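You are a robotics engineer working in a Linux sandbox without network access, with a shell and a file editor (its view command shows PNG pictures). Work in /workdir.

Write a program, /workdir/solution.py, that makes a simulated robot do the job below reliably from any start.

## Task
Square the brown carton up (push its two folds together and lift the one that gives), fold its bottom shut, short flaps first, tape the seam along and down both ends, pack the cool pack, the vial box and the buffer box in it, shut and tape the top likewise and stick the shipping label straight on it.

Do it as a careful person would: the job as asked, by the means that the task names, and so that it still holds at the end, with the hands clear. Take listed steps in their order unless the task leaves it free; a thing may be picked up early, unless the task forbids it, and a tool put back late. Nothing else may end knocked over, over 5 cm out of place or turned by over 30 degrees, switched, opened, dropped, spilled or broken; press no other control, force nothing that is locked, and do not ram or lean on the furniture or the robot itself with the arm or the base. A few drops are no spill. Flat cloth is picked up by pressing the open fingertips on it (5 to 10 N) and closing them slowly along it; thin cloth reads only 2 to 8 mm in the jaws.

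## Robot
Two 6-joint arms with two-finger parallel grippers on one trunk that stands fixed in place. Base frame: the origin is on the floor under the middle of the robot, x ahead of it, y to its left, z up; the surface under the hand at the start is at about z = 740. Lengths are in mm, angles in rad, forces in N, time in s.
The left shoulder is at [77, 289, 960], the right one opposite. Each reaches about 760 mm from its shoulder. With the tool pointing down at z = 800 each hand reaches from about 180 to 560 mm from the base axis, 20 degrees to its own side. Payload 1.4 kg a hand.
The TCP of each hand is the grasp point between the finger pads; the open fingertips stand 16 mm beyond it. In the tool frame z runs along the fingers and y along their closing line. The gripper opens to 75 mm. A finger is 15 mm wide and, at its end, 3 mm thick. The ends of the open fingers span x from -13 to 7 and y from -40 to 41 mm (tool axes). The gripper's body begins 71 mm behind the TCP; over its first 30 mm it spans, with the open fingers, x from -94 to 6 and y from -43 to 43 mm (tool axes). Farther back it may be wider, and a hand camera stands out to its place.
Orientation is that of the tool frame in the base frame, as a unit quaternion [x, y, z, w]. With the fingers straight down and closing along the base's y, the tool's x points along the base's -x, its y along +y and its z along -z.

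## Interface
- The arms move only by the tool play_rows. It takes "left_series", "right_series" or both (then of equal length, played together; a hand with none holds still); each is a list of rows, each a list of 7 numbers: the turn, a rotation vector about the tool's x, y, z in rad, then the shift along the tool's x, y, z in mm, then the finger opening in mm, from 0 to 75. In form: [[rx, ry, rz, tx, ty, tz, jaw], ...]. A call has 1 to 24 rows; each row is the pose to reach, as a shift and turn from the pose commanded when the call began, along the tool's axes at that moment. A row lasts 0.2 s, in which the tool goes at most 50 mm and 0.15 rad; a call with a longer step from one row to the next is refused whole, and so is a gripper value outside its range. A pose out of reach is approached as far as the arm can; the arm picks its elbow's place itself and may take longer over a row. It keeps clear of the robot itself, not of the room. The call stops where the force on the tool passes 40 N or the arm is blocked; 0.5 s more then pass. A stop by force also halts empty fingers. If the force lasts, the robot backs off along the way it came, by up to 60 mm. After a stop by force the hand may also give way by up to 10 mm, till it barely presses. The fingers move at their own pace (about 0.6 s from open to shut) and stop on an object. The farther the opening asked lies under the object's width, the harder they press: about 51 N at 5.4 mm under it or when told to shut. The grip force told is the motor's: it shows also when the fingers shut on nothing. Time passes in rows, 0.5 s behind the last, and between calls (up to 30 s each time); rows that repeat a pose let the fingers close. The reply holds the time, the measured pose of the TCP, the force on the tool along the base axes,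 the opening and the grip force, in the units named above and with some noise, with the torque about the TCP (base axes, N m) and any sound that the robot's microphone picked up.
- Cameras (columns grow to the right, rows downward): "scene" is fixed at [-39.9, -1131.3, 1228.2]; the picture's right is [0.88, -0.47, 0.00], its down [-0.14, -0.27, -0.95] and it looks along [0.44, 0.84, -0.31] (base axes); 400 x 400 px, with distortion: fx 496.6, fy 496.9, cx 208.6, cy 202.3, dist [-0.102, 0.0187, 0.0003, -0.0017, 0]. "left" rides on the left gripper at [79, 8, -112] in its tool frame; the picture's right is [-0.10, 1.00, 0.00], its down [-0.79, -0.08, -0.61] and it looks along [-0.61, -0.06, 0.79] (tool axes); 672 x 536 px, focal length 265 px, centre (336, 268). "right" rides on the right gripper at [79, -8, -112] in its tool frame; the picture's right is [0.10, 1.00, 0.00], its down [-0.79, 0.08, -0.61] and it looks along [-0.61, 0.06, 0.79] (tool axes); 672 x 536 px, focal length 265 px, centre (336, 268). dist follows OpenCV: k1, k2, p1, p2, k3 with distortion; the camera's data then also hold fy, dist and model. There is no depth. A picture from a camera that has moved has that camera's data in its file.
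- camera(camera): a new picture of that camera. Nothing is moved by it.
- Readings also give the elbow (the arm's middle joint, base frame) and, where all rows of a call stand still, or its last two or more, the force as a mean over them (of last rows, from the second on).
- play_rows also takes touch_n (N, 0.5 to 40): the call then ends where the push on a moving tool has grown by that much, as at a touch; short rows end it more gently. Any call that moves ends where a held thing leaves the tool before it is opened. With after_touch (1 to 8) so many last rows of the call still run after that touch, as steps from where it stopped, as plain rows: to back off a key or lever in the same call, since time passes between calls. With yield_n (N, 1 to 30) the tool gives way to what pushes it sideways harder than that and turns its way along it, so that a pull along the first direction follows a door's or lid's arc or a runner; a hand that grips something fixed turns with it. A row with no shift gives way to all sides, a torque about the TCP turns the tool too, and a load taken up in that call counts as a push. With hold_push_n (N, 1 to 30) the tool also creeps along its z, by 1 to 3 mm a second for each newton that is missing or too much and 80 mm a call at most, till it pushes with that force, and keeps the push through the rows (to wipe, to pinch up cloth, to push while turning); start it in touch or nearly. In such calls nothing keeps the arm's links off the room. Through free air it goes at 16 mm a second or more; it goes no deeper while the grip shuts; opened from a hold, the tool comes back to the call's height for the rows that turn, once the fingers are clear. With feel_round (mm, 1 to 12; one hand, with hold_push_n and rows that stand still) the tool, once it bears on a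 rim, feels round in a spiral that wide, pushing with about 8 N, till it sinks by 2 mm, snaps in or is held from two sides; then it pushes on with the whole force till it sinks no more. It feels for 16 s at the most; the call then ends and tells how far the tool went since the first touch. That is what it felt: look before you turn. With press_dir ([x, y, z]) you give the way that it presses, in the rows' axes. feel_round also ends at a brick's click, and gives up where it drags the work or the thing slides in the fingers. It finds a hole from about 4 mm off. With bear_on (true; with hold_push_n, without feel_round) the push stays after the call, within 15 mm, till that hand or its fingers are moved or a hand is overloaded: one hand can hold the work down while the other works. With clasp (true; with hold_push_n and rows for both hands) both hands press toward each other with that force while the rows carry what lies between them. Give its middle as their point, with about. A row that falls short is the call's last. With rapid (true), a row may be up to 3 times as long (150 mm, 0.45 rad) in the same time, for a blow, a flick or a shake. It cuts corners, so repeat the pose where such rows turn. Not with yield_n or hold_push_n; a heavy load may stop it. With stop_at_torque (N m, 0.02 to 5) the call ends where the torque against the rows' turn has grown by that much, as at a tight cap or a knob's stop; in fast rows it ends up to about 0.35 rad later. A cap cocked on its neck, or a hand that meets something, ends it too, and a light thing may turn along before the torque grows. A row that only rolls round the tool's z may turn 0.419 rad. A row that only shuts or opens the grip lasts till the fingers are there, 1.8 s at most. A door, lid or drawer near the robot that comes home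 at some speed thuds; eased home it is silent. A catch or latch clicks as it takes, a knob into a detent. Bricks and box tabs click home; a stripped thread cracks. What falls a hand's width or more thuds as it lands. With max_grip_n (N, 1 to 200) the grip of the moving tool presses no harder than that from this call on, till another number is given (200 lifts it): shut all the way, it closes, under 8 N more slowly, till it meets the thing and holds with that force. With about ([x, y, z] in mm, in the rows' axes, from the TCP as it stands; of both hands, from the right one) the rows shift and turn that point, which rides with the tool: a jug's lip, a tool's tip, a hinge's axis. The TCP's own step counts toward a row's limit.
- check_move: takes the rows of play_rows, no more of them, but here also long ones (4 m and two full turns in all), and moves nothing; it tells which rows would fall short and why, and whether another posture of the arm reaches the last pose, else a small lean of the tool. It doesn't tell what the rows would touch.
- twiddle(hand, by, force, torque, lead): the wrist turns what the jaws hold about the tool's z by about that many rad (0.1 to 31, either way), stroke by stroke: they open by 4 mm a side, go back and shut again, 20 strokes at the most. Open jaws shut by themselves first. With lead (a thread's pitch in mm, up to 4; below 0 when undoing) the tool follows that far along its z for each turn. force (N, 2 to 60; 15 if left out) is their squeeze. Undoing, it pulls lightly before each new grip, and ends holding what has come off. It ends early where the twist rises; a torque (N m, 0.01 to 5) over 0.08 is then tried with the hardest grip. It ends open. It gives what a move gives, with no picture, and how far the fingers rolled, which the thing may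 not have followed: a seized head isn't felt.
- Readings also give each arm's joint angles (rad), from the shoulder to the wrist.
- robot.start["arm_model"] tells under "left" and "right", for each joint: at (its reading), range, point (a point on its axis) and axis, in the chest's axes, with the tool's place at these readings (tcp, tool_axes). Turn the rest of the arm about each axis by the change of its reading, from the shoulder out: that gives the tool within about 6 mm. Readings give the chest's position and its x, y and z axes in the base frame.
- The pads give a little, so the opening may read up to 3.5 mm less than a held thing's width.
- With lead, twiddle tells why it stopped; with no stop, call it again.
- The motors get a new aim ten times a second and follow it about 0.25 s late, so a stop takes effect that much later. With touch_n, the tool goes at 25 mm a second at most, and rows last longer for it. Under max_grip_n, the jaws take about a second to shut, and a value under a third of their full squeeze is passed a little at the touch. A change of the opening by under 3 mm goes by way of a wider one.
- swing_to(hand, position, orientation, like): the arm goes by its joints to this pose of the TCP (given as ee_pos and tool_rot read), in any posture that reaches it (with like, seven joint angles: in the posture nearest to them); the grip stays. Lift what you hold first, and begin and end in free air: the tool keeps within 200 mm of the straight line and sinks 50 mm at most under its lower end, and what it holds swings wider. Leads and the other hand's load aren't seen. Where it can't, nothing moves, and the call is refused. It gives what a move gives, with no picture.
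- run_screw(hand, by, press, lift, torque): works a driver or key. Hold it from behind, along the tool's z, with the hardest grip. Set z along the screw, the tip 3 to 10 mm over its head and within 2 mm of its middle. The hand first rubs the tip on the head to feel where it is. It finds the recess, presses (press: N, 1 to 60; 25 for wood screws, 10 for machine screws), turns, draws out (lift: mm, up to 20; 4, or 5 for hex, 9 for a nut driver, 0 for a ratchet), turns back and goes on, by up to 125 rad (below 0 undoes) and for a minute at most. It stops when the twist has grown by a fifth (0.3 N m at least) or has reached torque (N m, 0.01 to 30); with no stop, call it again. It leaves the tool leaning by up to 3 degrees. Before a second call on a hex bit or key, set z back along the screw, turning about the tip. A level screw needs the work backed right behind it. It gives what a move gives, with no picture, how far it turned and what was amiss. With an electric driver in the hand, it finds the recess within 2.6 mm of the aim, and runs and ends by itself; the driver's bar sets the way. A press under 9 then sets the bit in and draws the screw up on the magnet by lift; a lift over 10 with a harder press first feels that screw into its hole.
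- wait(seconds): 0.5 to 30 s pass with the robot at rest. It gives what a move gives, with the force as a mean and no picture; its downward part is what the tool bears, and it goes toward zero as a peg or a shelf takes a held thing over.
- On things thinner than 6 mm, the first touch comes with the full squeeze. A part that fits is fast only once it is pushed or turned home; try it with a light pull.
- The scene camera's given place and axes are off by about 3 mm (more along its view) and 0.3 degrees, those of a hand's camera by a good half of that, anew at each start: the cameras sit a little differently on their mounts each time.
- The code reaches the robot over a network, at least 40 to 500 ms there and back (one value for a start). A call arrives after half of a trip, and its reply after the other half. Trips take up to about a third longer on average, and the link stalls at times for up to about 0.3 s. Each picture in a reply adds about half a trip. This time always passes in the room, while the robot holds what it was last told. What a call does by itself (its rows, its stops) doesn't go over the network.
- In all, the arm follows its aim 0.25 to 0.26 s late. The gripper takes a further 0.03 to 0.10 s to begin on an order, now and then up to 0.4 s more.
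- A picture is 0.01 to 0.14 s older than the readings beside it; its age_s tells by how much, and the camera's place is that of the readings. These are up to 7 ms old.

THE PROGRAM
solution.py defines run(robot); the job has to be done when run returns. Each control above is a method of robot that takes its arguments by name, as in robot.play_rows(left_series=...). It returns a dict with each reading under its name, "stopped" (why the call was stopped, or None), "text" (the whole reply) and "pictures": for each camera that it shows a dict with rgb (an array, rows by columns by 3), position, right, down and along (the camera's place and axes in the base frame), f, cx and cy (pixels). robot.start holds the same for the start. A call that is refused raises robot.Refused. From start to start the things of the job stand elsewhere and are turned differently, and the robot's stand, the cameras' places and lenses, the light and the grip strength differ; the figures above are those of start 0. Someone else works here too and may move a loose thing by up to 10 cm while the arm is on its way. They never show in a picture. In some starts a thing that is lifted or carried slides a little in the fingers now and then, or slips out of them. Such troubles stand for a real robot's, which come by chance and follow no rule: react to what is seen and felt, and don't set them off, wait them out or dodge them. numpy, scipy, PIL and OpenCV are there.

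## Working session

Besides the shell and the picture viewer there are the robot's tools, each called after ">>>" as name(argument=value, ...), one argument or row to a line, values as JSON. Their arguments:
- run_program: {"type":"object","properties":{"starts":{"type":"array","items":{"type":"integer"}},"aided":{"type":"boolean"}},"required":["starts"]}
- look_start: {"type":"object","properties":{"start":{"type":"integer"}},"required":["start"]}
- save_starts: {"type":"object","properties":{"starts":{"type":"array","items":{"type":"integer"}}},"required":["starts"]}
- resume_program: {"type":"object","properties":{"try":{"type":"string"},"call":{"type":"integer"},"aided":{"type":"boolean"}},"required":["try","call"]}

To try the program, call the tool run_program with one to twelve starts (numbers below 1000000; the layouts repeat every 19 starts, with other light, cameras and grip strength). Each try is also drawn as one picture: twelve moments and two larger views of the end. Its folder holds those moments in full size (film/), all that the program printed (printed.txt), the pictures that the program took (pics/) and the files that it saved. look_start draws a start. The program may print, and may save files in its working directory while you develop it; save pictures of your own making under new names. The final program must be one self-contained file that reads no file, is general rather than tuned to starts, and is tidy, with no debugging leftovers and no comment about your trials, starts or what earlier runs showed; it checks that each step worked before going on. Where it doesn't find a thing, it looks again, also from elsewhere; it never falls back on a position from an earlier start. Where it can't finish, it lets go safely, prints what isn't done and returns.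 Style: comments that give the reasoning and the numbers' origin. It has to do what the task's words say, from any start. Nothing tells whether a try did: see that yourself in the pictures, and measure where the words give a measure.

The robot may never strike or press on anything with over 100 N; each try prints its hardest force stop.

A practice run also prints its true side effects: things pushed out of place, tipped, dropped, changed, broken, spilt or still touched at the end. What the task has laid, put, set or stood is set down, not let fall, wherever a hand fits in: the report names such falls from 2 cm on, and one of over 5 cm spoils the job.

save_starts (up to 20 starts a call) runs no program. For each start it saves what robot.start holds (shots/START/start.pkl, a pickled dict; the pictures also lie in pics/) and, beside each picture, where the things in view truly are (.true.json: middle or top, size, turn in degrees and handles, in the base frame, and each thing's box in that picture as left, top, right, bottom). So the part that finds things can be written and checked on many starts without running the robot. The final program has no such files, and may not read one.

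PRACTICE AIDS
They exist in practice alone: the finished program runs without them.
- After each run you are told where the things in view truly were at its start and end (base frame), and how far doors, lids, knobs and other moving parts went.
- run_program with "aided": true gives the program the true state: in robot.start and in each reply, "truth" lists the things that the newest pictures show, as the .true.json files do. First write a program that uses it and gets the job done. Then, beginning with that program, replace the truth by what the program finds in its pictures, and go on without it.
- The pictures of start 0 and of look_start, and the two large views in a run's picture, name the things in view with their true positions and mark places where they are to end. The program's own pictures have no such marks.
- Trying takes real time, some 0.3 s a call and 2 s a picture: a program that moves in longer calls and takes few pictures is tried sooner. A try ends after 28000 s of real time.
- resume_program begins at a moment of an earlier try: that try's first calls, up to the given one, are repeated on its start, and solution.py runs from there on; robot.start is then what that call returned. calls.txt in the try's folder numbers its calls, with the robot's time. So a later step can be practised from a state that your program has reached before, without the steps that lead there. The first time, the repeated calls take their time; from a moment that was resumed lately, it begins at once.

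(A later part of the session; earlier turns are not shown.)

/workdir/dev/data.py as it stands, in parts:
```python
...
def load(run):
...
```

>>> run_program(
  starts=[114,115,116,117,118,122,123,125,128,132],
)

```text
start 114: the program ran to its end; ended at 1434 s after 773 calls; force stops 0; side effects: none; picture: runs/081_start114/film.png
truly, at the start (base frame, mm): brown carton middle [466.0, -112.0, 742.0], turned -85.0 degrees; cool pack middle [443.0, 202.0, 752.0], turned 0.0 degrees; brown carton inside top [422.0, -116.0, 818.0], turned -85.0 degrees; vial box middle [301.0, 139.0, 760.0], turned 96.0 degrees; buffer box middle [496.0, 102.0, 758.0], turned -125.0 degrees; shipping label middle [686.0, -386.0, 815.0], turned -78.0 degrees; brown carton left bottom flap middle [379.0, -84.0, 748.0], turned to 0.0 degrees (shut 90.0, open 0.0); brown carton front bottom flap middle [377.0, -119.0, 742.0], turned to 0.0 degrees (shut 90.0, open 0.0); brown carton back bottom flap middle [389.0, -269.0, 751.0], turned to 0.0 degrees (shut 90.0, open 0.0); brown carton left wall middle [463.0, -77.0, 748.0], turned to 2.0 degrees (shut 90.0, open 0.0); brown carton right bottom flap middle [396.0, -303.0, 744.0], turned to -0.0 degrees (shut 90.0, open 0.0); brown carton back wall middle [478.0, -262.0, 751.0], turned to 178.0 degrees (shut 90.0, open 0.0); brown carton right wall middle [481.0, -297.0, 744.0], turned to 2.0 degrees (shut 90.0, open 0.0); brown carton left top flap middle [548.0, -70.0, 748.0], turned to 0.0 degrees (shut 90.0, open 0.0); brown carton front top flap middle [555.0, -105.0, 742.0], turned to 0.0 degrees (shut 90.0, open 0.0); brown carton back top flap middle [566.0, -254.0, 751.0], turned to 0.0 degrees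 (shut 90.0, open 0.0)
truly, at the end (base frame, mm): brown carton middle [442.0, 22.0, 792.0], turned -88.0 degrees; shipping label middle [326.0, 22.0, 845.0], turned 2.0 degrees; red tape gun middle [446.0, -501.0, 769.0], turned 12.0 degrees; brown carton left wall middle [362.0, 130.0, 792.0], turned to 89.1 degrees (shut 90.0, open 0.0); brown carton left top flap middle [363.0, 92.0, 839.0], turned to 89.8 degrees (shut 90.0, open 0.0); brown carton right wall middle [369.0, -93.0, 792.0], turned to 89.1 degrees (shut 90.0, open 0.0); brown carton right top flap middle [367.0, -55.0, 839.0], turned to 89.8 degrees (shut 90.0, open 0.0); brown carton back top flap middle [327.0, 16.0, 843.0], turned to 89.9 degrees (shut 90.0, open 0.0); brown carton front top flap middle [404.0, 21.0, 843.0], turned to 90.2 degrees (shut 90.0, open 0.0)
truly, parts that move: brown carton left bottom flap turns from 90 (shut) to 0 (open) degrees: 0 at the start, 0 to 142.4 on the way, 89.7 at the end; brown carton front bottom flap turns from 90 (shut) to 0 (open) degrees: 0 at the start, 0 to 90.6 on the way, 90 at the end; brown carton back bottom flap turns from 90 (shut) to 0 (open) degrees: 0 at the start, -0.9 to 90.6 on the way, 90 at the end; brown carton left wall turns from 90 (shut) to 0 (open) degrees: 2 at the start, 2 to 135 on the way, 89.1 at the end; brown carton right bottom flap turns from 90 (shut) to 0 (open) degrees: -0 at the start, -0 to 147.4 on the way, 89.7 at the end; brown carton back wall turns from 90 (shut) to 0 (open) degrees: 178 at the start, 45 to 178 on the way, 90.9 at the end; brown carton right wall turns from 90 (shut) to 0 (open) degrees: 2 at the start, 2 to 135 on the way, 89.1 at the end; brown carton left top flap turns from 90 (shut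) to 0 (open) degrees: 0 at the start, 0 to 101.8 on the way, 89.8 at the end
The carton is packed, taped and labelled.

start 115: the program ran to its end; ended at 1593 s after 747 calls; force stops 0; side effects: none; picture: runs/081_start115/film.png
truly, at the start (base frame, mm): brown carton middle [388.0, -58.0, 742.0], turned -71.0 degrees; cool pack middle [566.0, 289.0, 752.0], turned 1.0 degrees; brown carton inside top [345.0, -72.0, 818.0], turned -71.0 degrees; vial box middle [351.0, 140.0, 760.0], turned -13.0 degrees; buffer box middle [521.0, 178.0, 758.0], turned -118.0 degrees; shipping label middle [612.0, -324.0, 815.0], turned -90.0 degrees; brown carton front bottom flap middle [304.0, -87.0, 742.0], turned to 0.0 degrees (shut 90.0, open 0.0); brown carton left bottom flap middle [296.0, -52.0, 748.0], turned to 0.0 degrees (shut 90.0, open 0.0); brown carton back bottom flap middle [352.0, -228.0, 751.0], turned to 0.0 degrees (shut 90.0, open 0.0); brown carton left wall middle [376.0, -25.0, 748.0], turned to 2.0 degrees (shut 90.0, open 0.0); brown carton back wall middle [436.0, -200.0, 751.0], turned to 178.0 degrees (shut 90.0, open 0.0); brown carton right bottom flap middle [367.0, -260.0, 744.0], turned to -0.0 degrees (shut 90.0, open 0.0); brown carton left top flap middle [456.0, 3.0, 748.0], turned to 0.0 degrees (shut 90.0, open 0.0); brown carton front top flap middle [472.0, -29.0, 742.0], turned to 0.0 degrees (shut 90.0, open 0.0); brown carton back top flap middle [520.0, -171.0, 751.0], turned to 0.0 degrees (shut 90.0, open 0.0); label feeder middle [638.0, -324.0, 777.0], turned -90.0 degrees
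truly, at the end (base frame, mm): brown carton middle [440.0, 32.0, 792.0], turned -88.0 degrees; shipping label middle [325.0, 31.0, 845.0], turned 2.0 degrees; red tape gun middle [542.0, -479.0, 769.0], turned -13.0 degrees; brown carton left wall middle [359.0, 139.0, 792.0], turned to 89.0 degrees (shut 90.0, open 0.0); brown carton left top flap middle [361.0, 101.0, 839.0], turned to 89.8 degrees (shut 90.0, open 0.0); brown carton right wall middle [367.0, -84.0, 792.0], turned to 89.0 degrees (shut 90.0, open 0.0); label feeder middle [638.0, -324.0, 777.0], turned -90.0 degrees; brown carton right top flap middle [365.0, -46.0, 839.0], turned to 89.8 degrees (shut 90.0, open 0.0); brown carton back top flap middle [324.0, 25.0, 843.0], turned to 90.1 degrees (shut 90.0, open 0.0); brown carton front top flap middle [402.0, 30.0, 843.0], turned to 90.1 degrees (shut 90.0, open 0.0)
truly, parts that move: brown carton front bottom flap turns from 90 (shut) to 0 (open) degrees: 0 at the start, 0 to 90.5 on the way, 90 at the end; brown carton left bottom flap turns from 90 (shut) to 0 (open) degrees: 0 at the start, 0 to 145.4 on the way, 89.7 at the end; brown carton back bottom flap turns from 90 (shut) to 0 (open) degrees: 0 at the start, -0.4 to 90.6 on the way, 90 at the end; brown carton left wall turns from 90 (shut) to 0 (open) degrees: 2 at the start, 2 to 135 on the way, 89 at the end; brown carton back wall turns from 90 (shut) to 0 (open) degrees: 178 at the start, 45 to 178 on the way, 91 at the end; brown carton right bottom flap turns from 90 (shut) to 0 (open) degrees: -0 at the start, -0 to 145.1 on the way, 89.7 at the end; brown carton left top flap turns from 90 (shut) to 0 (open) degrees: 0 at the start, 0 to 101.7 on the way, 89.8 at the end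; brown carton front top flap turns from 90 (shut) to 0 (open) degrees: 0 at the start, -2.3 to 90.3 on the way, 90.1 at the end
The carton is packed, taped and labelled.

start 116: the program ran to its end; ended at 1326 s after 730 calls; force stops 0; side effects: none; picture: runs/081_start116/film.png
truly, at the start (base frame, mm): brown carton middle [365.0, 75.0, 742.0], turned -90.0 degrees; cool pack middle [351.0, 405.0, 752.0], turned 39.0 degrees; brown carton inside top [320.0, 75.0, 818.0], turned -90.0 degrees; vial box middle [320.0, 260.0, 760.0], turned -2.0 degrees; buffer box middle [423.0, 245.0, 758.0], turned -100.0 degrees; shipping label middle [550.0, -225.0, 815.0], turned -90.0 degrees; red tape gun middle [389.0, -351.0, 769.0], turned 10.0 degrees; brown carton left bottom flap middle [280.0, 110.0, 748.0], turned to 0.0 degrees (shut 90.0, open 0.0); brown carton left wall middle [365.0, 110.0, 748.0], turned to 2.0 degrees (shut 90.0, open 0.0); brown carton front bottom flap middle [276.0, 75.0, 742.0], turned to 0.0 degrees (shut 90.0, open 0.0); brown carton left top flap middle [450.0, 110.0, 748.0], turned to 0.0 degrees (shut 90.0, open 0.0); brown carton front top flap middle [454.0, 75.0, 742.0], turned to 0.0 degrees (shut 90.0, open 0.0); brown carton right bottom flap middle [280.0, -110.0, 744.0], turned to -0.0 degrees (shut 90.0, open 0.0); brown carton right wall middle [365.0, -110.0, 744.0], turned to 2.0 degrees (shut 90.0, open 0.0); label feeder middle [576.0, -225.0, 777.0], turned -90.0 degrees; rotor bucket middle [525.0, -650.0, 784.0], turned -95.0 degrees
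truly, at the end (base frame, mm): brown carton middle [442.0, 32.0, 792.0], turned -88.0 degrees; shipping label middle [328.0, 31.0, 845.0], turned 3.0 degrees; red tape gun middle [387.0, -352.0, 769.0], turned 10.0 degrees; brown carton left wall middle [361.0, 141.0, 792.0], turned to 90.6 degrees (shut 90.0, open 0.0); brown carton left top flap middle [362.0, 103.0, 839.0], turned to 89.8 degrees (shut 90.0, open 0.0); rotor bucket middle [525.0, -650.0, 784.0], turned -95.0 degrees; label feeder middle [576.0, -225.0, 777.0], turned -90.0 degrees; brown carton right wall middle [370.0, -82.0, 792.0], turned to 90.6 degrees (shut 90.0, open 0.0); brown carton right top flap middle [369.0, -44.0, 839.0], turned to 89.8 degrees (shut 90.0, open 0.0); brown carton back top flap middle [327.0, 29.0, 843.0], turned to 90.1 degrees (shut 90.0, open 0.0); brown carton front top flap middle [404.0, 30.0, 843.0], turned to 90.2 degrees (shut 90.0, open 0.0); rotor bucket middle [525.0, -733.0, 784.0], turned -90.0 degrees
truly, parts that move: brown carton left bottom flap turns from 90 (shut) to 0 (open) degrees: 0 at the start, 0 to 145.2 on the way, 89.7 at the end; brown carton left wall turns from 90 (shut) to 0 (open) degrees: 2 at the start, 2 to 135 on the way, 90.6 at the end; brown carton front bottom flap turns from 90 (shut) to 0 (open) degrees: 0 at the start, 0 to 90.4 on the way, 90 at the end; brown carton left top flap turns from 90 (shut) to 0 (open) degrees: 0 at the start, 0 to 101.7 on the way, 89.8 at the end; brown carton front top flap turns from 90 (shut) to 0 (open) degrees: 0 at the start, -1.5 to 90.3 on the way, 90.2 at the end; brown carton right bottom flap turns from 90 (shut) to 0 (open) degrees: -0 at the start, -0 to 144.6 on the way,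 89.7 at the end; brown carton right wall turns from 90 (shut) to 0 (open) degrees: 2 at the start, 2 to 135 on the way, 90.6 at the end; brown carton back bottom flap turns from 90 (shut) to 0 (open) degrees: 0 at the start, -1.1 to 90.5 on the way, 90 at the end
The carton is packed, taped and labelled.

start 117: the program ran to its end; ended at 1355 s after 739 calls; force stops 0; side effects: none; picture: runs/081_start117/film.png
truly, at the start (base frame, mm): cool pack middle [505.0, 304.0, 752.0], turned -60.0 degrees; brown carton inside top [370.0, -25.0, 818.0], turned -90.0 degrees; vial box middle [415.0, 123.0, 760.0], turned 2.0 degrees; buffer box middle [621.0, 170.0, 758.0], turned -95.0 degrees; shipping label middle [600.0, -325.0, 815.0], turned -90.0 degrees; brown carton left bottom flap middle [330.0, 10.0, 748.0], turned to 0.0 degrees (shut 90.0, open 0.0); brown carton left wall middle [415.0, 10.0, 748.0], turned to 2.0 degrees (shut 90.0, open 0.0); brown carton back bottom flap middle [326.0, -175.0, 751.0], turned to 0.0 degrees (shut 90.0, open 0.0); brown carton front bottom flap middle [326.0, -25.0, 742.0], turned to 0.0 degrees (shut 90.0, open 0.0); brown carton left top flap middle [500.0, 10.0, 748.0], turned to 0.0 degrees (shut 90.0, open 0.0); brown carton back wall middle [415.0, -175.0, 751.0], turned to 178.0 degrees (shut 90.0, open 0.0); brown carton front top flap middle [504.0, -25.0, 742.0], turned to 0.0 degrees (shut 90.0, open 0.0); brown carton back top flap middle [504.0, -175.0, 751.0], turned to 0.0 degrees (shut 90.0, open 0.0)
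truly, at the end (base frame, mm): brown carton middle [440.0, 30.0, 792.0], turned -88.0 degrees; shipping label middle [328.0, 24.0, 845.0], turned 1.0 degrees; red tape gun middle [443.0, -450.0, 769.0], turned 10.0 degrees; brown carton left wall middle [359.0, 137.0, 792.0], turned to 88.9 degrees (shut 90.0, open 0.0); brown carton left top flap middle [361.0, 99.0, 839.0], turned to 89.8 degrees (shut 90.0, open 0.0); label feeder middle [626.0, -325.0, 777.0], turned -90.0 degrees; brown carton right wall middle [368.0, -86.0, 792.0], turned to 88.9 degrees (shut 90.0, open 0.0); brown carton right top flap middle [366.0, -48.0, 839.0], turned to 89.8 degrees (shut 90.0, open 0.0); brown carton back top flap middle [325.0, 23.0, 843.0], turned to 90.0 degrees (shut 90.0, open 0.0); brown carton front top flap middle [402.0, 28.0, 843.0], turned to 90.2 degrees (shut 90.0, open 0.0)
truly, parts that move: brown carton left bottom flap turns from 90 (shut) to 0 (open) degrees: 0 at the start, 0 to 146.7 on the way, 89.7 at the end; brown carton left wall turns from 90 (shut) to 0 (open) degrees: 2 at the start, 2 to 135 on the way, 88.9 at the end; brown carton back bottom flap turns from 90 (shut) to 0 (open) degrees: 0 at the start, -2 to 90.4 on the way, 90 at the end; brown carton front bottom flap turns from 90 (shut) to 0 (open) degrees: 0 at the start, -1.8 to 90.4 on the way, 90 at the end; brown carton left top flap turns from 90 (shut) to 0 (open) degrees: 0 at the start, 0 to 101.6 on the way, 89.8 at the end; brown carton back wall turns from 90 (shut) to 0 (open) degrees: 178 at the start, 45 to 178 on the way, 91.1 at the end; brown carton front top flap turns from 90 (shut) to 0 (open) degrees: 0 at the start, -1.1 to 90.3 on the way, 90.2 at the end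; brown carton back top flap turns from 90 (shut) to 0 (open) degrees: 0 at the start, -1.8 to 90.4 on the way, 90 at the end
The carton is packed, taped and labelled.

start 118: the program ran to its end; ended at 1388 s after 765 calls; force stops 0; side effects: none; picture: runs/081_start118/film.png
truly, at the start (base frame, mm): brown carton middle [328.0, -5.0, 742.0], turned -59.0 degrees; cool pack middle [499.0, 390.0, 752.0], turned -15.0 degrees; brown carton inside top [290.0, -29.0, 818.0], turned -59.0 degrees; vial box middle [318.0, 234.0, 760.0], turned 121.0 degrees; buffer box middle [530.0, 56.0, 758.0], turned 2.0 degrees; shipping label middle [559.0, -269.0, 815.0], turned -93.0 degrees; brown carton back wall middle [406.0, -133.0, 751.0], turned to 178.0 degrees (shut 90.0, open 0.0); brown carton back bottom flap middle [330.0, -180.0, 751.0], turned to 0.0 degrees (shut 90.0, open 0.0); brown carton front bottom flap middle [252.0, -52.0, 742.0], turned to 0.0 degrees (shut 90.0, open 0.0); brown carton left bottom flap middle [237.0, -20.0, 748.0], turned to 0.0 degrees (shut 90.0, open 0.0); brown carton left wall middle [309.0, 25.0, 748.0], turned to 2.0 degrees (shut 90.0, open 0.0); brown carton right bottom flap middle [352.0, -208.0, 744.0], turned to -0.0 degrees (shut 90.0, open 0.0); brown carton back top flap middle [482.0, -87.0, 751.0], turned to 0.0 degrees (shut 90.0, open 0.0); brown carton front top flap middle [403.0, 41.0, 742.0], turned to 0.0 degrees (shut 90.0, open 0.0); brown carton left top flap middle [382.0, 69.0, 748.0], turned to 0.0 degrees (shut 90.0, open 0.0); label feeder middle [585.0, -270.0, 777.0], turned -93.0 degrees
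truly, at the end (base frame, mm): brown carton middle [442.0, 26.0, 792.0], turned -86.0 degrees; shipping label middle [330.0, 19.0, 845.0], turned 3.0 degrees; red tape gun middle [460.0, -427.0, 769.0], turned -13.0 degrees; brown carton left wall middle [358.0, 131.0, 792.0], turned to 88.9 degrees (shut 90.0, open 0.0); brown carton left top flap middle [361.0, 93.0, 839.0], turned to 89.9 degrees (shut 90.0, open 0.0); label feeder middle [586.0, -270.0, 777.0], turned -93.0 degrees; brown carton right wall middle [372.0, -92.0, 792.0], turned to 88.9 degrees (shut 90.0, open 0.0); brown carton right top flap middle [369.0, -54.0, 839.0], turned to 89.9 degrees (shut 90.0, open 0.0); rotor bucket middle [525.0, -700.0, 784.0], turned -95.0 degrees; brown carton front top flap middle [403.0, 23.0, 843.0], turned to 90.2 degrees (shut 90.0, open 0.0); brown carton back top flap middle [326.0, 16.0, 843.0], turned to 90.2 degrees (shut 90.0, open 0.0)
truly, parts that move: brown carton back wall turns from 90 (shut) to 0 (open) degrees: 178 at the start, 45 to 178 on the way, 91.1 at the end; brown carton back bottom flap turns from 90 (shut) to 0 (open) degrees: 0 at the start, -1.8 to 90.4 on the way, 90 at the end; brown carton front bottom flap turns from 90 (shut) to 0 (open) degrees: 0 at the start, 0 to 90.4 on the way, 90 at the end; brown carton left bottom flap turns from 90 (shut) to 0 (open) degrees: 0 at the start, 0 to 143.6 on the way, 89.7 at the end; brown carton left wall turns from 90 (shut) to 0 (open) degrees: 2 at the start, 2 to 135 on the way, 88.9 at the end; brown carton right bottom flap turns from 90 (shut) to 0 (open) degrees: -0 at the start, -0 to 144.9 on the way, 89.7 at the end; brown carton back top flap turns from 90 (shut) to 0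 (open) degrees: 0 at the start, -1.3 to 90.4 on the way, 90.2 at the end; brown carton front top flap turns from 90 (shut) to 0 (open) degrees: 0 at the start, -2 to 90.3 on the way, 90.2 at the end
The carton is packed, taped and labelled.

start 122: the program ran to its end; ended at 1499 s after 828 calls; force stops 0; side effects: none; picture: runs/081_start122/film.png
truly, at the start (base frame, mm): brown carton middle [470.0, 58.0, 742.0], turned -99.0 degrees; cool pack middle [601.0, 330.0, 752.0], turned 84.0 degrees; brown carton inside top [426.0, 65.0, 818.0], turned -99.0 degrees; vial box middle [384.0, 228.0, 760.0], turned -180.0 degrees; buffer box middle [500.0, 381.0, 758.0], turned 89.0 degrees; shipping label middle [642.0, -241.0, 815.0], turned -82.0 degrees; brown carton back bottom flap middle [359.0, -76.0, 751.0], turned to 0.0 degrees (shut 90.0, open 0.0); brown carton front bottom flap middle [383.0, 72.0, 742.0], turned to 0.0 degrees (shut 90.0, open 0.0); brown carton back wall middle [447.0, -90.0, 751.0], turned to 178.0 degrees (shut 90.0, open 0.0); brown carton left bottom flap middle [392.0, 106.0, 748.0], turned to 0.0 degrees (shut 90.0, open 0.0); brown carton left wall middle [476.0, 93.0, 748.0], turned to 2.0 degrees (shut 90.0, open 0.0); brown carton back top flap middle [535.0, -104.0, 751.0], turned to 0.0 degrees (shut 90.0, open 0.0); red tape gun middle [427.0, -278.0, 769.0], turned 12.0 degrees; brown carton front top flap middle [558.0, 44.0, 742.0], turned to 0.0 degrees (shut 90.0, open 0.0); brown carton left top flap middle [560.0, 79.0, 748.0], turned to 0.0 degrees (shut 90.0, open 0.0)
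truly, at the end (base frame, mm): brown carton middle [442.0, 29.0, 792.0], turned -88.0 degrees; shipping label middle [327.0, 23.0, 845.0], turned 2.0 degrees; red tape gun middle [430.0, -279.0, 769.0], turned 11.0 degrees; brown carton left wall middle [361.0, 137.0, 792.0], turned to 89.5 degrees (shut 90.0, open 0.0); brown carton left top flap middle [363.0, 99.0, 839.0], turned to 89.9 degrees (shut 90.0, open 0.0); brown carton right wall middle [369.0, -86.0, 792.0], turned to 89.5 degrees (shut 90.0, open 0.0); rotor bucket middle [575.0, -650.0, 784.0], turned -95.0 degrees; brown carton right top flap middle [368.0, -48.0, 839.0], turned to 89.9 degrees (shut 90.0, open 0.0); brown carton back top flap middle [327.0, 24.0, 843.0], turned to 90.0 degrees (shut 90.0, open 0.0); brown carton front top flap middle [404.0, 28.0, 843.0], turned to 90.2 degrees (shut 90.0, open 0.0)
truly, parts that move: brown carton back bottom flap turns from 90 (shut) to 0 (open) degrees: 0 at the start, -0.4 to 90.8 on the way, 90 at the end; brown carton front bottom flap turns from 90 (shut) to 0 (open) degrees: 0 at the start, 0 to 90.7 on the way, 90 at the end; brown carton back wall turns from 90 (shut) to 0 (open) degrees: 178 at the start, 45 to 178 on the way, 90.5 at the end; brown carton left bottom flap turns from 90 (shut) to 0 (open) degrees: 0 at the start, 0 to 143.1 on the way, 89.7 at the end; brown carton left wall turns from 90 (shut) to 0 (open) degrees: 2 at the start, 2 to 135 on the way, 89.5 at the end; brown carton back top flap turns from 90 (shut) to 0 (open) degrees: 0 at the start, -1.9 to 90.4 on the way, 90 at the end; brown carton front top flap turns from 90 (shut) to 0 (open) degrees: 0 at the start, -4.1 to 90.3 on the way, 90.2 at the end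; brown carton left top flap turns from 90 (shut) to 0 (open) degrees: 0 at the start, 0 to 101.5 on the way, 89.9 at the end
Trouble: a hand does not get to its place
The carton is packed, taped and labelled.

start 123: the program ran to its end; ended at 1332 s after 728 calls; force stops 0; side effects: none; picture: runs/081_start123/film.png
truly, at the start (base frame, mm): brown carton middle [383.0, -23.0, 742.0], turned -117.0 degrees; cool pack middle [440.0, 337.0, 752.0], turned -68.0 degrees; brown carton inside top [343.0, -3.0, 818.0], turned -117.0 degrees; vial box middle [306.0, 315.0, 760.0], turned -119.0 degrees; buffer box middle [402.0, 186.0, 758.0], turned -163.0 degrees; shipping label middle [600.0, -295.0, 815.0], turned -101.0 degrees; red tape gun middle [383.0, -373.0, 769.0], turned 5.0 degrees; brown carton left bottom flap middle [323.0, 47.0, 748.0], turned to 0.0 degrees (shut 90.0, open 0.0); brown carton left wall middle [399.0, 8.0, 748.0], turned to 2.0 degrees (shut 90.0, open 0.0); brown carton front bottom flap middle [304.0, 17.0, 742.0], turned to 0.0 degrees (shut 90.0, open 0.0); brown carton right top flap middle [374.0, -227.0, 744.0], turned to -0.0 degrees (shut 90.0, open 0.0); brown carton right wall middle [299.0, -188.0, 744.0], turned to 2.0 degrees (shut 90.0, open 0.0); leaflet middle [649.0, 68.0, 873.0], turned -99.0 degrees; brown carton left top flap middle [475.0, -31.0, 748.0], turned to 0.0 degrees (shut 90.0, open 0.0); brown carton back top flap middle [394.0, -197.0, 751.0], turned to 0.0 degrees (shut 90.0, open 0.0); brown carton back wall middle [315.0, -157.0, 751.0], turned to 178.0 degrees (shut 90.0, open 0.0)
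truly, at the end (base frame, mm): brown carton middle [428.0, 29.0, 792.0], turned -87.0 degrees; shipping label middle [312.0, 26.0, 845.0], turned 3.0 degrees; red tape gun middle [383.0, -375.0, 769.0], turned 4.0 degrees; brown carton left wall middle [346.0, 136.0, 792.0], turned to 89.0 degrees (shut 90.0, open 0.0); brown carton left top flap middle [348.0, 98.0, 839.0], turned to 89.8 degrees (shut 90.0, open 0.0); brown carton right wall middle [356.0, -87.0, 792.0], turned to 89.0 degrees (shut 90.0, open 0.0); label feeder middle [625.0, -300.0, 777.0], turned -101.0 degrees; brown carton right top flap middle [354.0, -49.0, 839.0], turned to 89.9 degrees (shut 90.0, open 0.0); rotor bucket middle [525.0, -700.0, 784.0], turned -95.0 degrees; brown carton front top flap middle [389.0, 27.0, 843.0], turned to 90.2 degrees (shut 90.0, open 0.0); brown carton back top flap middle [312.0, 21.0, 843.0], turned to 90.0 degrees (shut 90.0, open 0.0)
truly, parts that move: brown carton left bottom flap turns from 90 (shut) to 0 (open) degrees: 0 at the start, 0 to 147.3 on the way, 89.7 at the end; brown carton left wall turns from 90 (shut) to 0 (open) degrees: 2 at the start, 2 to 135 on the way, 89 at the end; brown carton front bottom flap turns from 90 (shut) to 0 (open) degrees: 0 at the start, 0 to 90.5 on the way, 90 at the end; brown carton right top flap turns from 90 (shut) to 0 (open) degrees: -0 at the start, -0 to 101.2 on the way, 89.9 at the end; brown carton right wall turns from 90 (shut) to 0 (open) degrees: 2 at the start, 2 to 135 on the way, 89 at the end; brown carton left top flap turns from 90 (shut) to 0 (open) degrees: 0 at the start, 0 to 101.7 on the way, 89.8 at the end; brown carton back top flap turns from 90 (shut) to 0 (open) degrees: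 0 at the start, -1.8 to 90.4 on the way, 90 at the end; brown carton back wall turns from 90 (shut) to 0 (open) degrees: 178 at the start, 45 to 178 on the way, 91 at the end
The carton is packed, taped and labelled.

start 125: the program ran to its end; ended at 1398 s after 747 calls; force stops 0; side effects: none; picture: runs/081_start125/film.png
truly, at the start (base frame, mm): brown carton middle [326.0, 18.0, 742.0], turned -90.0 degrees; cool pack middle [325.0, 331.0, 752.0], turned 95.0 degrees; brown carton inside top [282.0, 18.0, 818.0], turned -90.0 degrees; vial box middle [238.0, 208.0, 760.0], turned -103.0 degrees; buffer box middle [509.0, -86.0, 758.0], turned -110.0 degrees; shipping label middle [546.0, -297.0, 815.0], turned -112.0 degrees; red tape gun middle [339.0, -401.0, 769.0], turned 5.0 degrees; brown carton left wall middle [326.0, 54.0, 748.0], turned to 2.0 degrees (shut 90.0, open 0.0); brown carton left bottom flap middle [241.0, 53.0, 748.0], turned to 0.0 degrees (shut 90.0, open 0.0); brown carton front bottom flap middle [237.0, 18.0, 742.0], turned to 0.0 degrees (shut 90.0, open 0.0); brown carton left top flap middle [411.0, 54.0, 748.0], turned to 0.0 degrees (shut 90.0, open 0.0); brown carton front top flap middle [415.0, 18.0, 742.0], turned to 0.0 degrees (shut 90.0, open 0.0); brown carton back wall middle [326.0, -131.0, 751.0], turned to 178.0 degrees (shut 90.0, open 0.0); brown carton back bottom flap middle [238.0, -132.0, 751.0], turned to 0.0 degrees (shut 90.0, open 0.0); brown carton right bottom flap middle [241.0, -167.0, 744.0], turned to -0.0 degrees (shut 90.0, open 0.0); brown carton right wall middle [326.0, -167.0, 744.0], turned to 2.0 degrees (shut 90.0, open 0.0)
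truly, at the end (base frame, mm): brown carton middle [439.0, 24.0, 792.0], turned -88.0 degrees; shipping label middle [326.0, 22.0, 845.0], turned 1.0 degrees; red tape gun middle [342.0, -402.0, 769.0], turned 4.0 degrees; label feeder middle [570.0, -307.0, 777.0], turned -112.0 degrees; brown carton left wall middle [358.0, 132.0, 792.0], turned to 89.7 degrees (shut 90.0, open 0.0); brown carton left top flap middle [359.0, 94.0, 839.0], turned to 89.8 degrees (shut 90.0, open 0.0); rotor bucket middle [475.0, -700.0, 784.0], turned -95.0 degrees; brown carton right wall middle [367.0, -91.0, 792.0], turned to 89.7 degrees (shut 90.0, open 0.0); brown carton right top flap middle [365.0, -53.0, 839.0], turned to 89.8 degrees (shut 90.0, open 0.0); brown carton back top flap middle [324.0, 19.0, 843.0], turned to 90.1 degrees (shut 90.0, open 0.0); brown carton front top flap middle [401.0, 23.0, 843.0], turned to 90.2 degrees (shut 90.0, open 0.0)
truly, parts that move: brown carton left wall turns from 90 (shut) to 0 (open) degrees: 2 at the start, 2 to 135 on the way, 89.7 at the end; brown carton left bottom flap turns from 90 (shut) to 0 (open) degrees: 0 at the start, 0 to 142.2 on the way, 89.7 at the end; brown carton front bottom flap turns from 90 (shut) to 0 (open) degrees: 0 at the start, 0 to 90.7 on the way, 90 at the end; brown carton left top flap turns from 90 (shut) to 0 (open) degrees: 0 at the start, 0 to 101.6 on the way, 89.8 at the end; brown carton front top flap turns from 90 (shut) to 0 (open) degrees: 0 at the start, -3.3 to 90.3 on the way, 90.2 at the end; brown carton back wall turns from 90 (shut) to 0 (open) degrees: 178 at the start, 45 to 178 on the way, 90.3 at the end; brown carton back bottom flap turns from 90 (shut) to 0 (open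) degrees: 0 at the start, -0.3 to 90.8 on the way, 90 at the end; brown carton right bottom flap turns from 90 (shut) to 0 (open) degrees: -0 at the start, -0 to 144 on the way, 89.7 at the end
The carton is packed, taped and labelled.

start 128: the program ran to its end; ended at 1457 s after 790 calls; force stops 0; side effects: none; picture: runs/081_start128/film.png
truly, at the start (base frame, mm): brown carton middle [445.0, 120.0, 742.0], turned -88.0 degrees; cool pack middle [386.0, 321.0, 752.0], turned -14.0 degrees; brown carton inside top [400.0, 118.0, 818.0], turned -88.0 degrees; vial box middle [267.0, 296.0, 760.0], turned 81.0 degrees; buffer box middle [544.0, 335.0, 758.0], turned 97.0 degrees; shipping label middle [493.0, -216.0, 815.0], turned -111.0 degrees; brown carton back bottom flap middle [361.0, -33.0, 751.0], turned to 0.0 degrees (shut 90.0, open 0.0); brown carton right bottom flap middle [366.0, -68.0, 744.0], turned to -0.0 degrees (shut 90.0, open 0.0); brown carton front bottom flap middle [356.0, 117.0, 742.0], turned to 0.0 degrees (shut 90.0, open 0.0); brown carton left bottom flap middle [359.0, 152.0, 748.0], turned to 0.0 degrees (shut 90.0, open 0.0); brown carton back wall middle [450.0, -30.0, 751.0], turned to 178.0 degrees (shut 90.0, open 0.0); brown carton left wall middle [444.0, 155.0, 748.0], turned to 2.0 degrees (shut 90.0, open 0.0); brown carton back top flap middle [539.0, -27.0, 751.0], turned to 0.0 degrees (shut 90.0, open 0.0); brown carton left top flap middle [529.0, 157.0, 748.0], turned to 0.0 degrees (shut 90.0, open 0.0); brown carton front top flap middle [534.0, 122.0, 742.0], turned to 0.0 degrees (shut 90.0, open 0.0); label feeder middle [517.0, -225.0, 777.0], turned -111.0 degrees
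truly, at the end (base frame, mm): brown carton middle [421.0, 46.0, 792.0], turned -87.0 degrees; shipping label middle [309.0, 40.0, 846.0], turned 3.0 degrees; red tape gun middle [449.0, -415.0, 769.0], turned -2.0 degrees; brown carton left wall middle [338.0, 153.0, 792.0], turned to 90.0 degrees (shut 90.0, open 0.0); brown carton left top flap middle [340.0, 115.0, 839.0], turned to 89.8 degrees (shut 90.0, open 0.0); label feeder middle [517.0, -225.0, 777.0], turned -111.0 degrees; brown carton front top flap middle [383.0, 44.0, 843.0], turned to 90.2 degrees (shut 90.0, open 0.0); rotor bucket middle [525.0, -700.0, 784.0], turned -95.0 degrees; brown carton back top flap middle [306.0, 39.0, 843.0], turned to 89.9 degrees (shut 90.0, open 0.0); brown carton right wall middle [351.0, -70.0, 792.0], turned to 90.0 degrees (shut 90.0, open 0.0); brown carton right top flap middle [349.0, -32.0, 839.0], turned to 89.8 degrees (shut 90.0, open 0.0); brown carton back wall middle [268.0, 37.0, 792.0], turned to 90.0 degrees (shut 90.0, open 0.0)
truly, parts that move: brown carton back bottom flap turns from 90 (shut) to 0 (open) degrees: 0 at the start, -1.1 to 90.8 on the way, 90 at the end; brown carton right bottom flap turns from 90 (shut) to 0 (open) degrees: -0 at the start, -0 to 145.1 on the way, 89.7 at the end; brown carton front bottom flap turns from 90 (shut) to 0 (open) degrees: 0 at the start, 0 to 90.8 on the way, 90 at the end; brown carton left bottom flap turns from 90 (shut) to 0 (open) degrees: 0 at the start, 0 to 145.4 on the way, 89.7 at the end; brown carton back wall turns from 90 (shut) to 0 (open) degrees: 178 at the start, 45 to 178 on the way, 90 at the end; brown carton left wall turns from 90 (shut) to 0 (open) degrees: 2 at the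 start, 2 to 135 on the way, 90 at the end; brown carton back top flap turns from 90 (shut) to 0 (open) degrees: 0 at the start, -1.8 to 90.4 on the way, 89.9 at the end; brown carton left top flap turns from 90 (shut) to 0 (open) degrees: 0 at the start, 0 to 101.7 on the way, 89.8 at the end
Trouble: the move was stopped: out of reach
The carton is packed, taped and labelled.

start 132: the program ran to its end; ended at 1510 s after 786 calls; force stops 0; side effects: none; picture: runs/081_start132/film.png
truly, at the start (base frame, mm): cool pack middle [370.0, 245.0, 752.0], turned -133.0 degrees; brown carton inside top [424.0, -61.0, 818.0], turned 173.0 degrees; vial box middle [511.0, 230.0, 760.0], turned -157.0 degrees; buffer box middle [479.0, 85.0, 758.0], turned 167.0 degrees; shipping label middle [596.0, -311.0, 815.0], turned -57.0 degrees; brown carton front top flap middle [409.0, -194.0, 742.0], turned to 0.0 degrees (shut 90.0, open 0.0); brown carton back top flap middle [260.0, -177.0, 751.0], turned to 0.0 degrees (shut 90.0, open 0.0); brown carton left top flap middle [444.0, -194.0, 748.0], turned to 0.0 degrees (shut 90.0, open 0.0); brown carton back wall middle [270.0, -88.0, 751.0], turned to 178.0 degrees (shut 90.0, open 0.0); brown carton left wall middle [454.0, -110.0, 748.0], turned to 2.0 degrees (shut 90.0, open 0.0); brown carton right top flap middle [226.0, -169.0, 744.0], turned to -0.0 degrees (shut 90.0, open 0.0); red tape gun middle [391.0, -361.0, 769.0], turned 4.0 degrees; brown carton back bottom flap middle [281.0, 0.0, 751.0], turned to 0.0 degrees (shut 90.0, open 0.0); brown carton front bottom flap middle [429.0, -17.0, 742.0], turned to 0.0 degrees (shut 90.0, open 0.0); brown carton left bottom flap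 middle [464.0, -25.0, 748.0], turned to 0.0 degrees (shut 90.0, open 0.0); label feeder middle [618.0, -296.0, 777.0], turned -57.0 degrees
truly, at the end (base frame, mm): brown carton middle [442.0, 24.0, 792.0], turned -88.0 degrees; shipping label middle [328.0, 17.0, 845.0], turned 2.0 degrees; red tape gun middle [393.0, -362.0, 769.0], turned 3.0 degrees; brown carton left wall middle [360.0, 131.0, 792.0], turned to 89.3 degrees (shut 90.0, open 0.0); brown carton left top flap middle [363.0, 93.0, 839.0], turned to 89.9 degrees (shut 90.0, open 0.0); label feeder middle [617.0, -297.0, 777.0], turned -57.0 degrees; brown carton right wall middle [370.0, -92.0, 792.0], turned to 89.3 degrees (shut 90.0, open 0.0); brown carton right top flap middle [368.0, -54.0, 839.0], turned to 89.9 degrees (shut 90.0, open 0.0); rotor bucket middle [525.0, -700.0, 784.0], turned -95.0 degrees; brown carton back top flap middle [327.0, 17.0, 843.0], turned to 90.0 degrees (shut 90.0, open 0.0); brown carton front top flap middle [404.0, 22.0, 843.0], turned to 90.2 degrees (shut 90.0, open 0.0)
truly, parts that move: brown carton front top flap turns from 90 (shut) to 0 (open) degrees: 0 at the start, -2.4 to 90.3 on the way, 90.2 at the end; brown carton back top flap turns from 90 (shut) to 0 (open) degrees: 0 at the start, -2.2 to 90.3 on the way, 90 at the end; brown carton left top flap turns from 90 (shut) to 0 (open) degrees: 0 at the start, 0 to 101.6 on the way, 89.9 at the end; brown carton back wall turns from 90 (shut) to 0 (open) degrees: 178 at the start, 45 to 178 on the way, 90.7 at the end; brown carton left wall turns from 90 (shut) to 0 (open) degrees: 2 at the start, 2 to 135 on the way, 89.3 at the end; brown carton right top flap turns from 90 (shut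) to 0 (open) degrees: -0 at the start, -0.1 to 101.2 on the way, 89.9 at the end; brown carton back bottom flap turns from 90 (shut) to 0 (open) degrees: 0 at the start, -0.8 to 90.8 on the way, 90 at the end; brown carton front bottom flap turns from 90 (shut) to 0 (open) degrees: 0 at the start, 0 to 90.7 on the way, 90 at the end
The carton is packed, taped and labelled.
```

View /workdir/runs/081_start128/film.png

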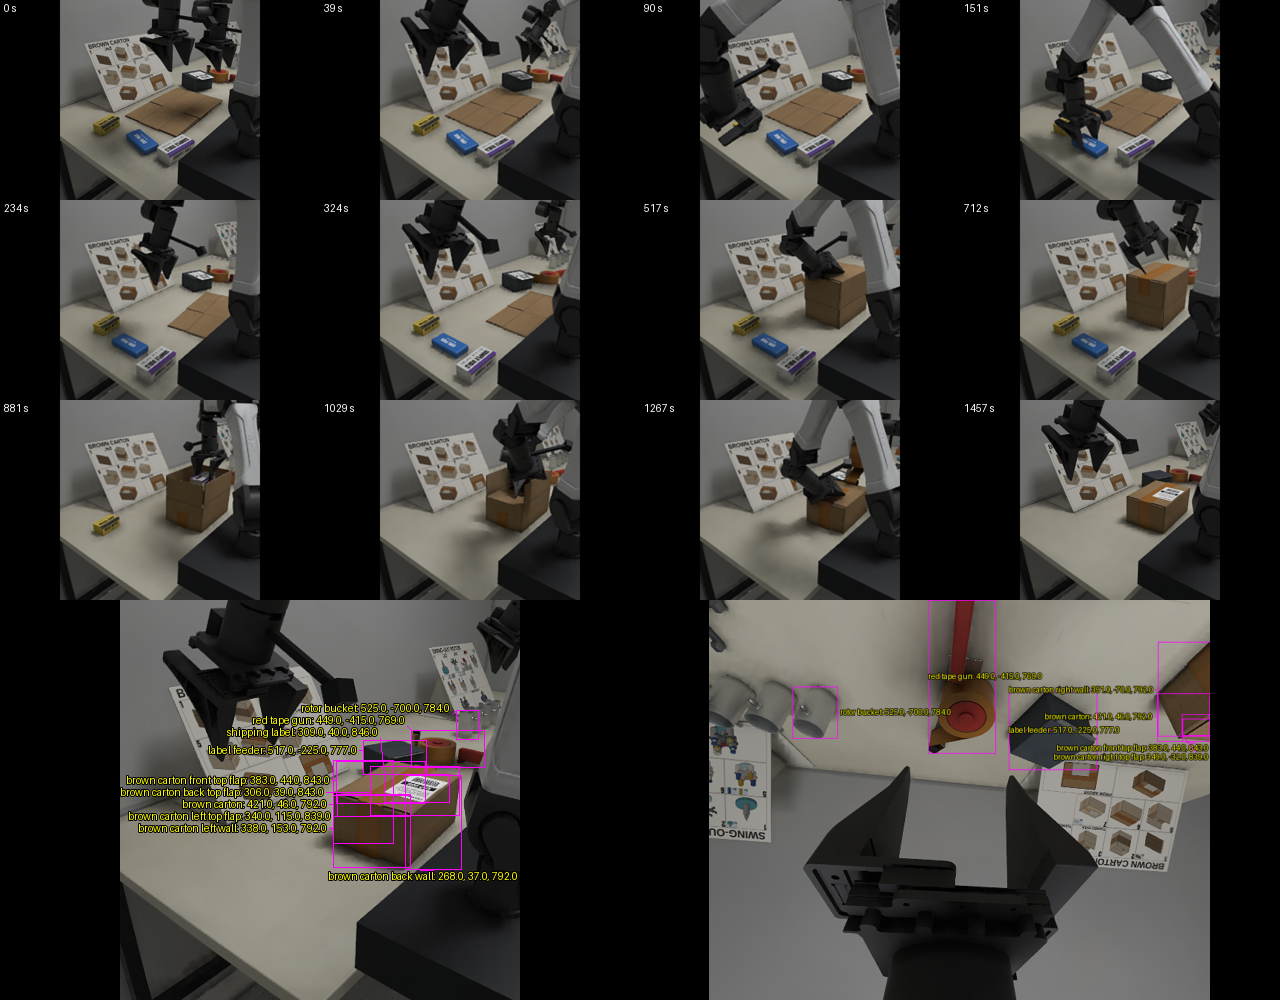

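```bash
cd /workdir; ls runs/081_start128 runs/081_start128/film; ls runs/081_start128/pics | wc -l;  ls runs/081_start128/pics | tail -30 | tr '\n' ' '; cat runs/081_start128/pics/$(ls runs/081_start128/pics | grep json | tail -1); cat runs/081_start128/printed.txt; du -sh runs/081_start128; df -h /workdir | tail -1
```

```text
runs/081_start128:
calls.txt
film
film.png
pics
printed.txt
solution.py

runs/081_start128/film:
00_0s.png
01_39s.png
02_90s.png
03_151s.png
04_234s.png
05_324s.png
06_517s.png
07_712s.png
08_881s.png
09_1029s.png
10_1267s.png
11_1457s.png
356
785_right.json 785_right.png 803_left.json 803_left.png 804_right.json 804_right.png 806_left.json 806_left.png 807_right.json 807_right.png 818_left.json 818_left.png 819_right.json 819_right.png 821_left.json 821_left.png 822_right.json 822_right.png 824_right.json 824_right.png 826_right.json 826_right.png 828_right.json 828_right.png 833_right.json 833_right.png 848_right.json 848_right.png 850_right.json 850_right.png {"position": [333.8, -332.7, 1000.3], "right": [0.3277, 0.9347, -0.1382], "down": [0.6333, -0.1088, 0.7661], "along": [0.7011, -0.3386, -0.6276], "f": 264.8, "cx": 336.0, "cy": 268.0, "age_s": 0.035}Trouble: the move was stopped: out of reach
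The carton is packed, taped and labelled.
75M	runs/081_start128
/dev/vda        252G  2.9G   79G   4% /
```

```bash
cd /workdir && cat > dev/final.py <<'EOF'
import sys,glob,os,json,cv2,numpy as np
run=sys.argv[1]; mode=sys.argv[2] if len(sys.argv)>2 else 'top'
tiles=[]
def crop(f,box=(176,100,496,420)):
    im=cv2.imread(f)[box[1]:box[3],box[0]:box[2]].astype(float)
    return cv2.resize(np.clip(im*130/im.mean(),0,255).astype(np.uint8),(300,300),interpolation=cv2.INTER_AREA)
for d in sorted(glob.glob(f'/workdir/runs/{run}_start*')):
    fs={int(os.path.basename(f).split('_')[0]):f for f in glob.glob(d+'/pics/*.png') if 'scene' not in f}
    J={n:json.load(open(f[:-3]+'json')) for n,f in fs.items() if os.path.exists(f[:-3]+'json')}
    pairs=[n for n in sorted(J) if 'left' in fs[n] and n+1 in J and 'right' in fs[n+1] and J[n]['position'][1]-J[n+1]['position'][1]>470 and J[n]['along'][1]<-0.5 and J[n+1]['along'][1]>0.5]
    ins=[n for n in sorted(J) if J[n]['along'][2]<-0.95 and abs(J[n]['position'][1]-20)<90 and 1000<J[n]['position'][2]<1130 and n>pairs[4] and n<pairs[-4]]
    if mode=='top': n=pairs[-1]; t=np.hstack([crop(fs[n]),crop(fs[n+1])])
    if mode=='bottom':
        def red(n):
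            im=cv2.imread(fs[n])[100:300,236:436].astype(float)+4; r=np.log(im[...,2]/im[...,0]); return (r>np.median(r[r>np.percentile(r,40)])+0.3).mean()
        c=[n for n in pairs if n<ins[0]][-7:]; n=max(c,key=lambda n:min(red(n),red(n+1))); t=np.hstack([crop(fs[n],(176,70,496,390)),crop(fs[n+1],(176,70,496,390))])
    if mode=='in': n=ins[-1]; t=crop(fs[n])
    cv2.putText(t,d.split('start')[-1]+f' #{n}',(4,16),0,0.55,(0,0,255),2); tiles.append(t)
k=5 if mode=='in' else 3
while len(tiles)%k: tiles.append(tiles[0]*0)
cv2.imwrite('/workdir/tmp/m.png',np.vstack([np.hstack(tiles[i:i+k]) for i in range(0,len(tiles),k)]))
EOF
python3 dev/final.py 081 top
```

```text
(no output)
```

View /workdir/tmp/m.png

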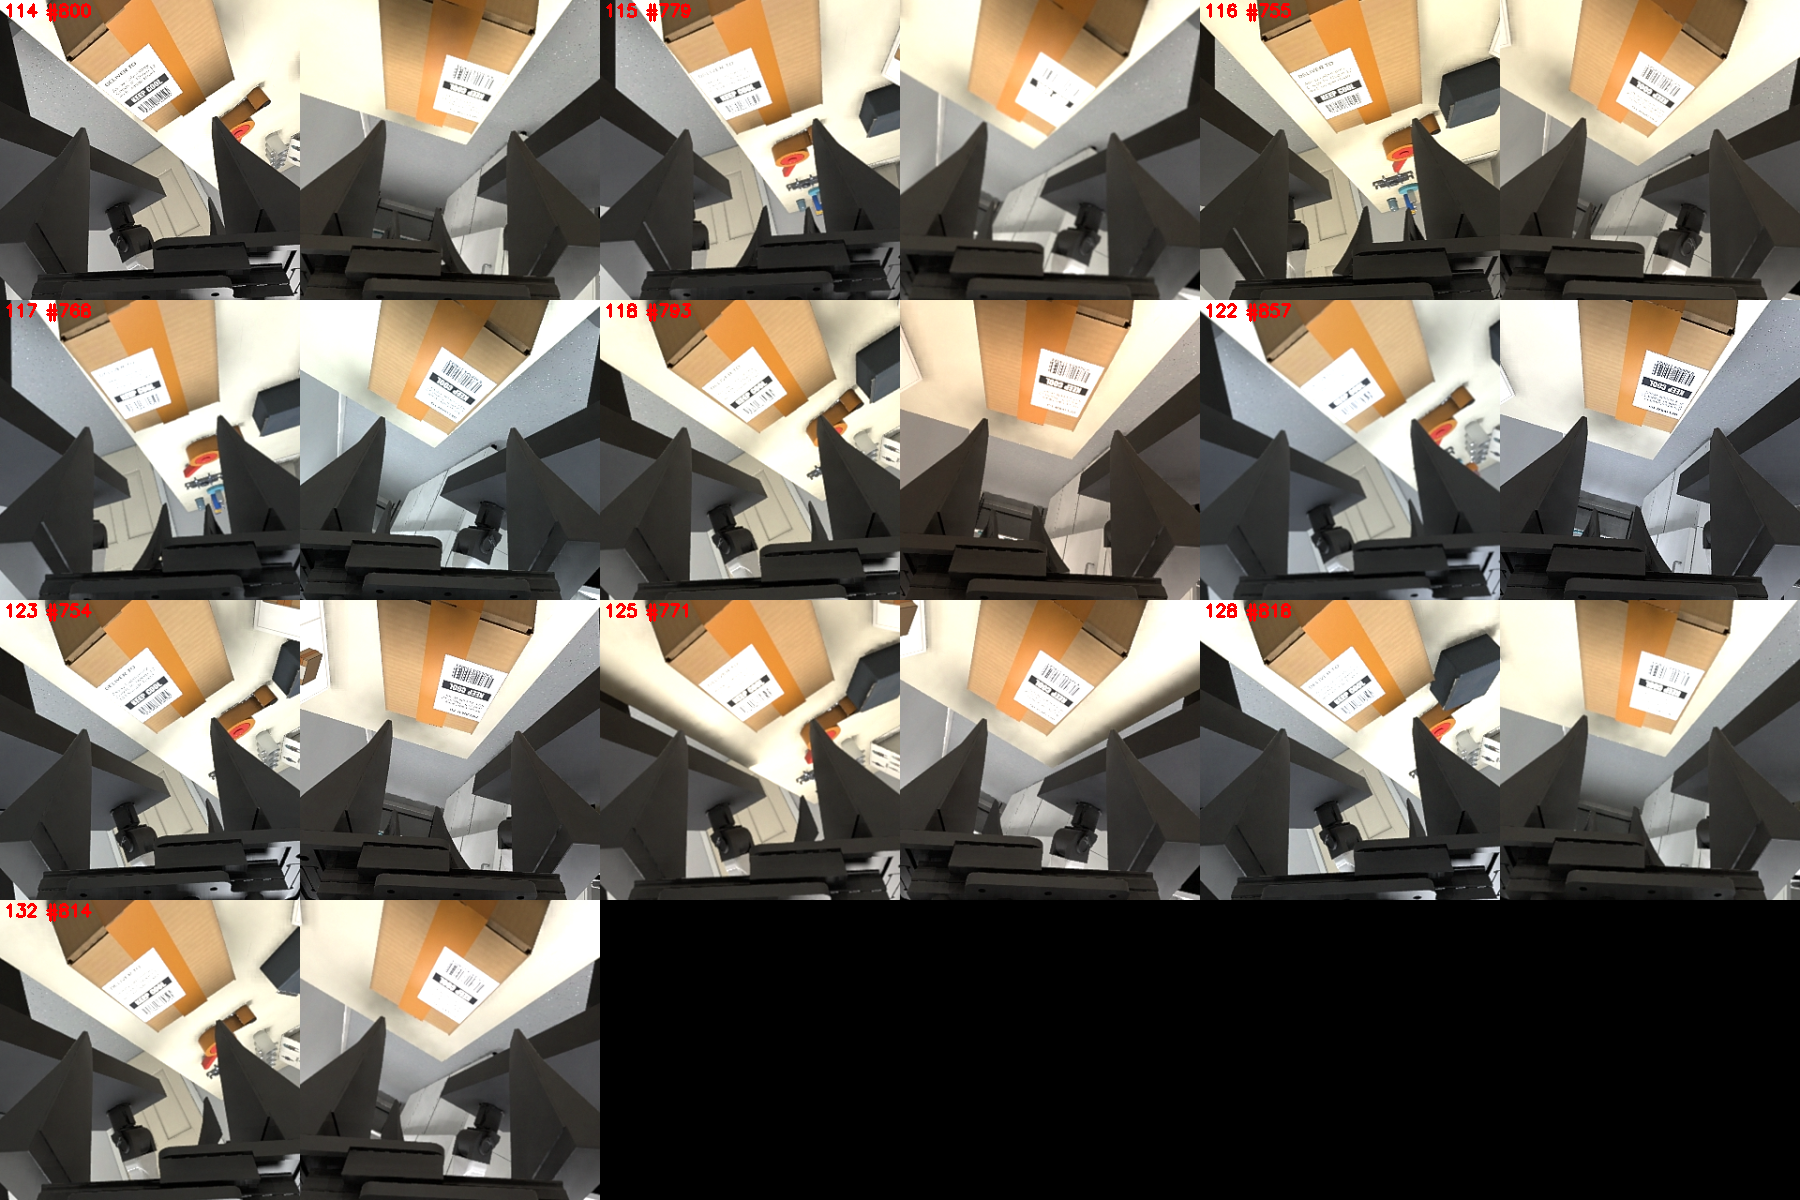

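```bash
cd /workdir && sed -i 's/box=(176,100,496,420)/box=(206,10,466,270)/; s/(176,70,496,390)/(196,0,476,280)/g; s/im\*130/im*125/' dev/final.py && python3 dev/final.py 081 bottom && cp tmp/m.png tmp/m2.png && python3 dev/final.py 081 in
```

```text
Traceback (most recent call last):
  File "/workdir/dev/final.py", line 16, in <module>
    c=[n for n in pairs if n<ins[0]][-7:]; n=max(c,key=lambda n:min(red(n),red(n+1))); t=np.hstack([crop(fs[n],(196,0,476,280)),crop(fs[n+1],(196,0,476,280))])
                             ~~~^^^
IndexError: list index out of range
```

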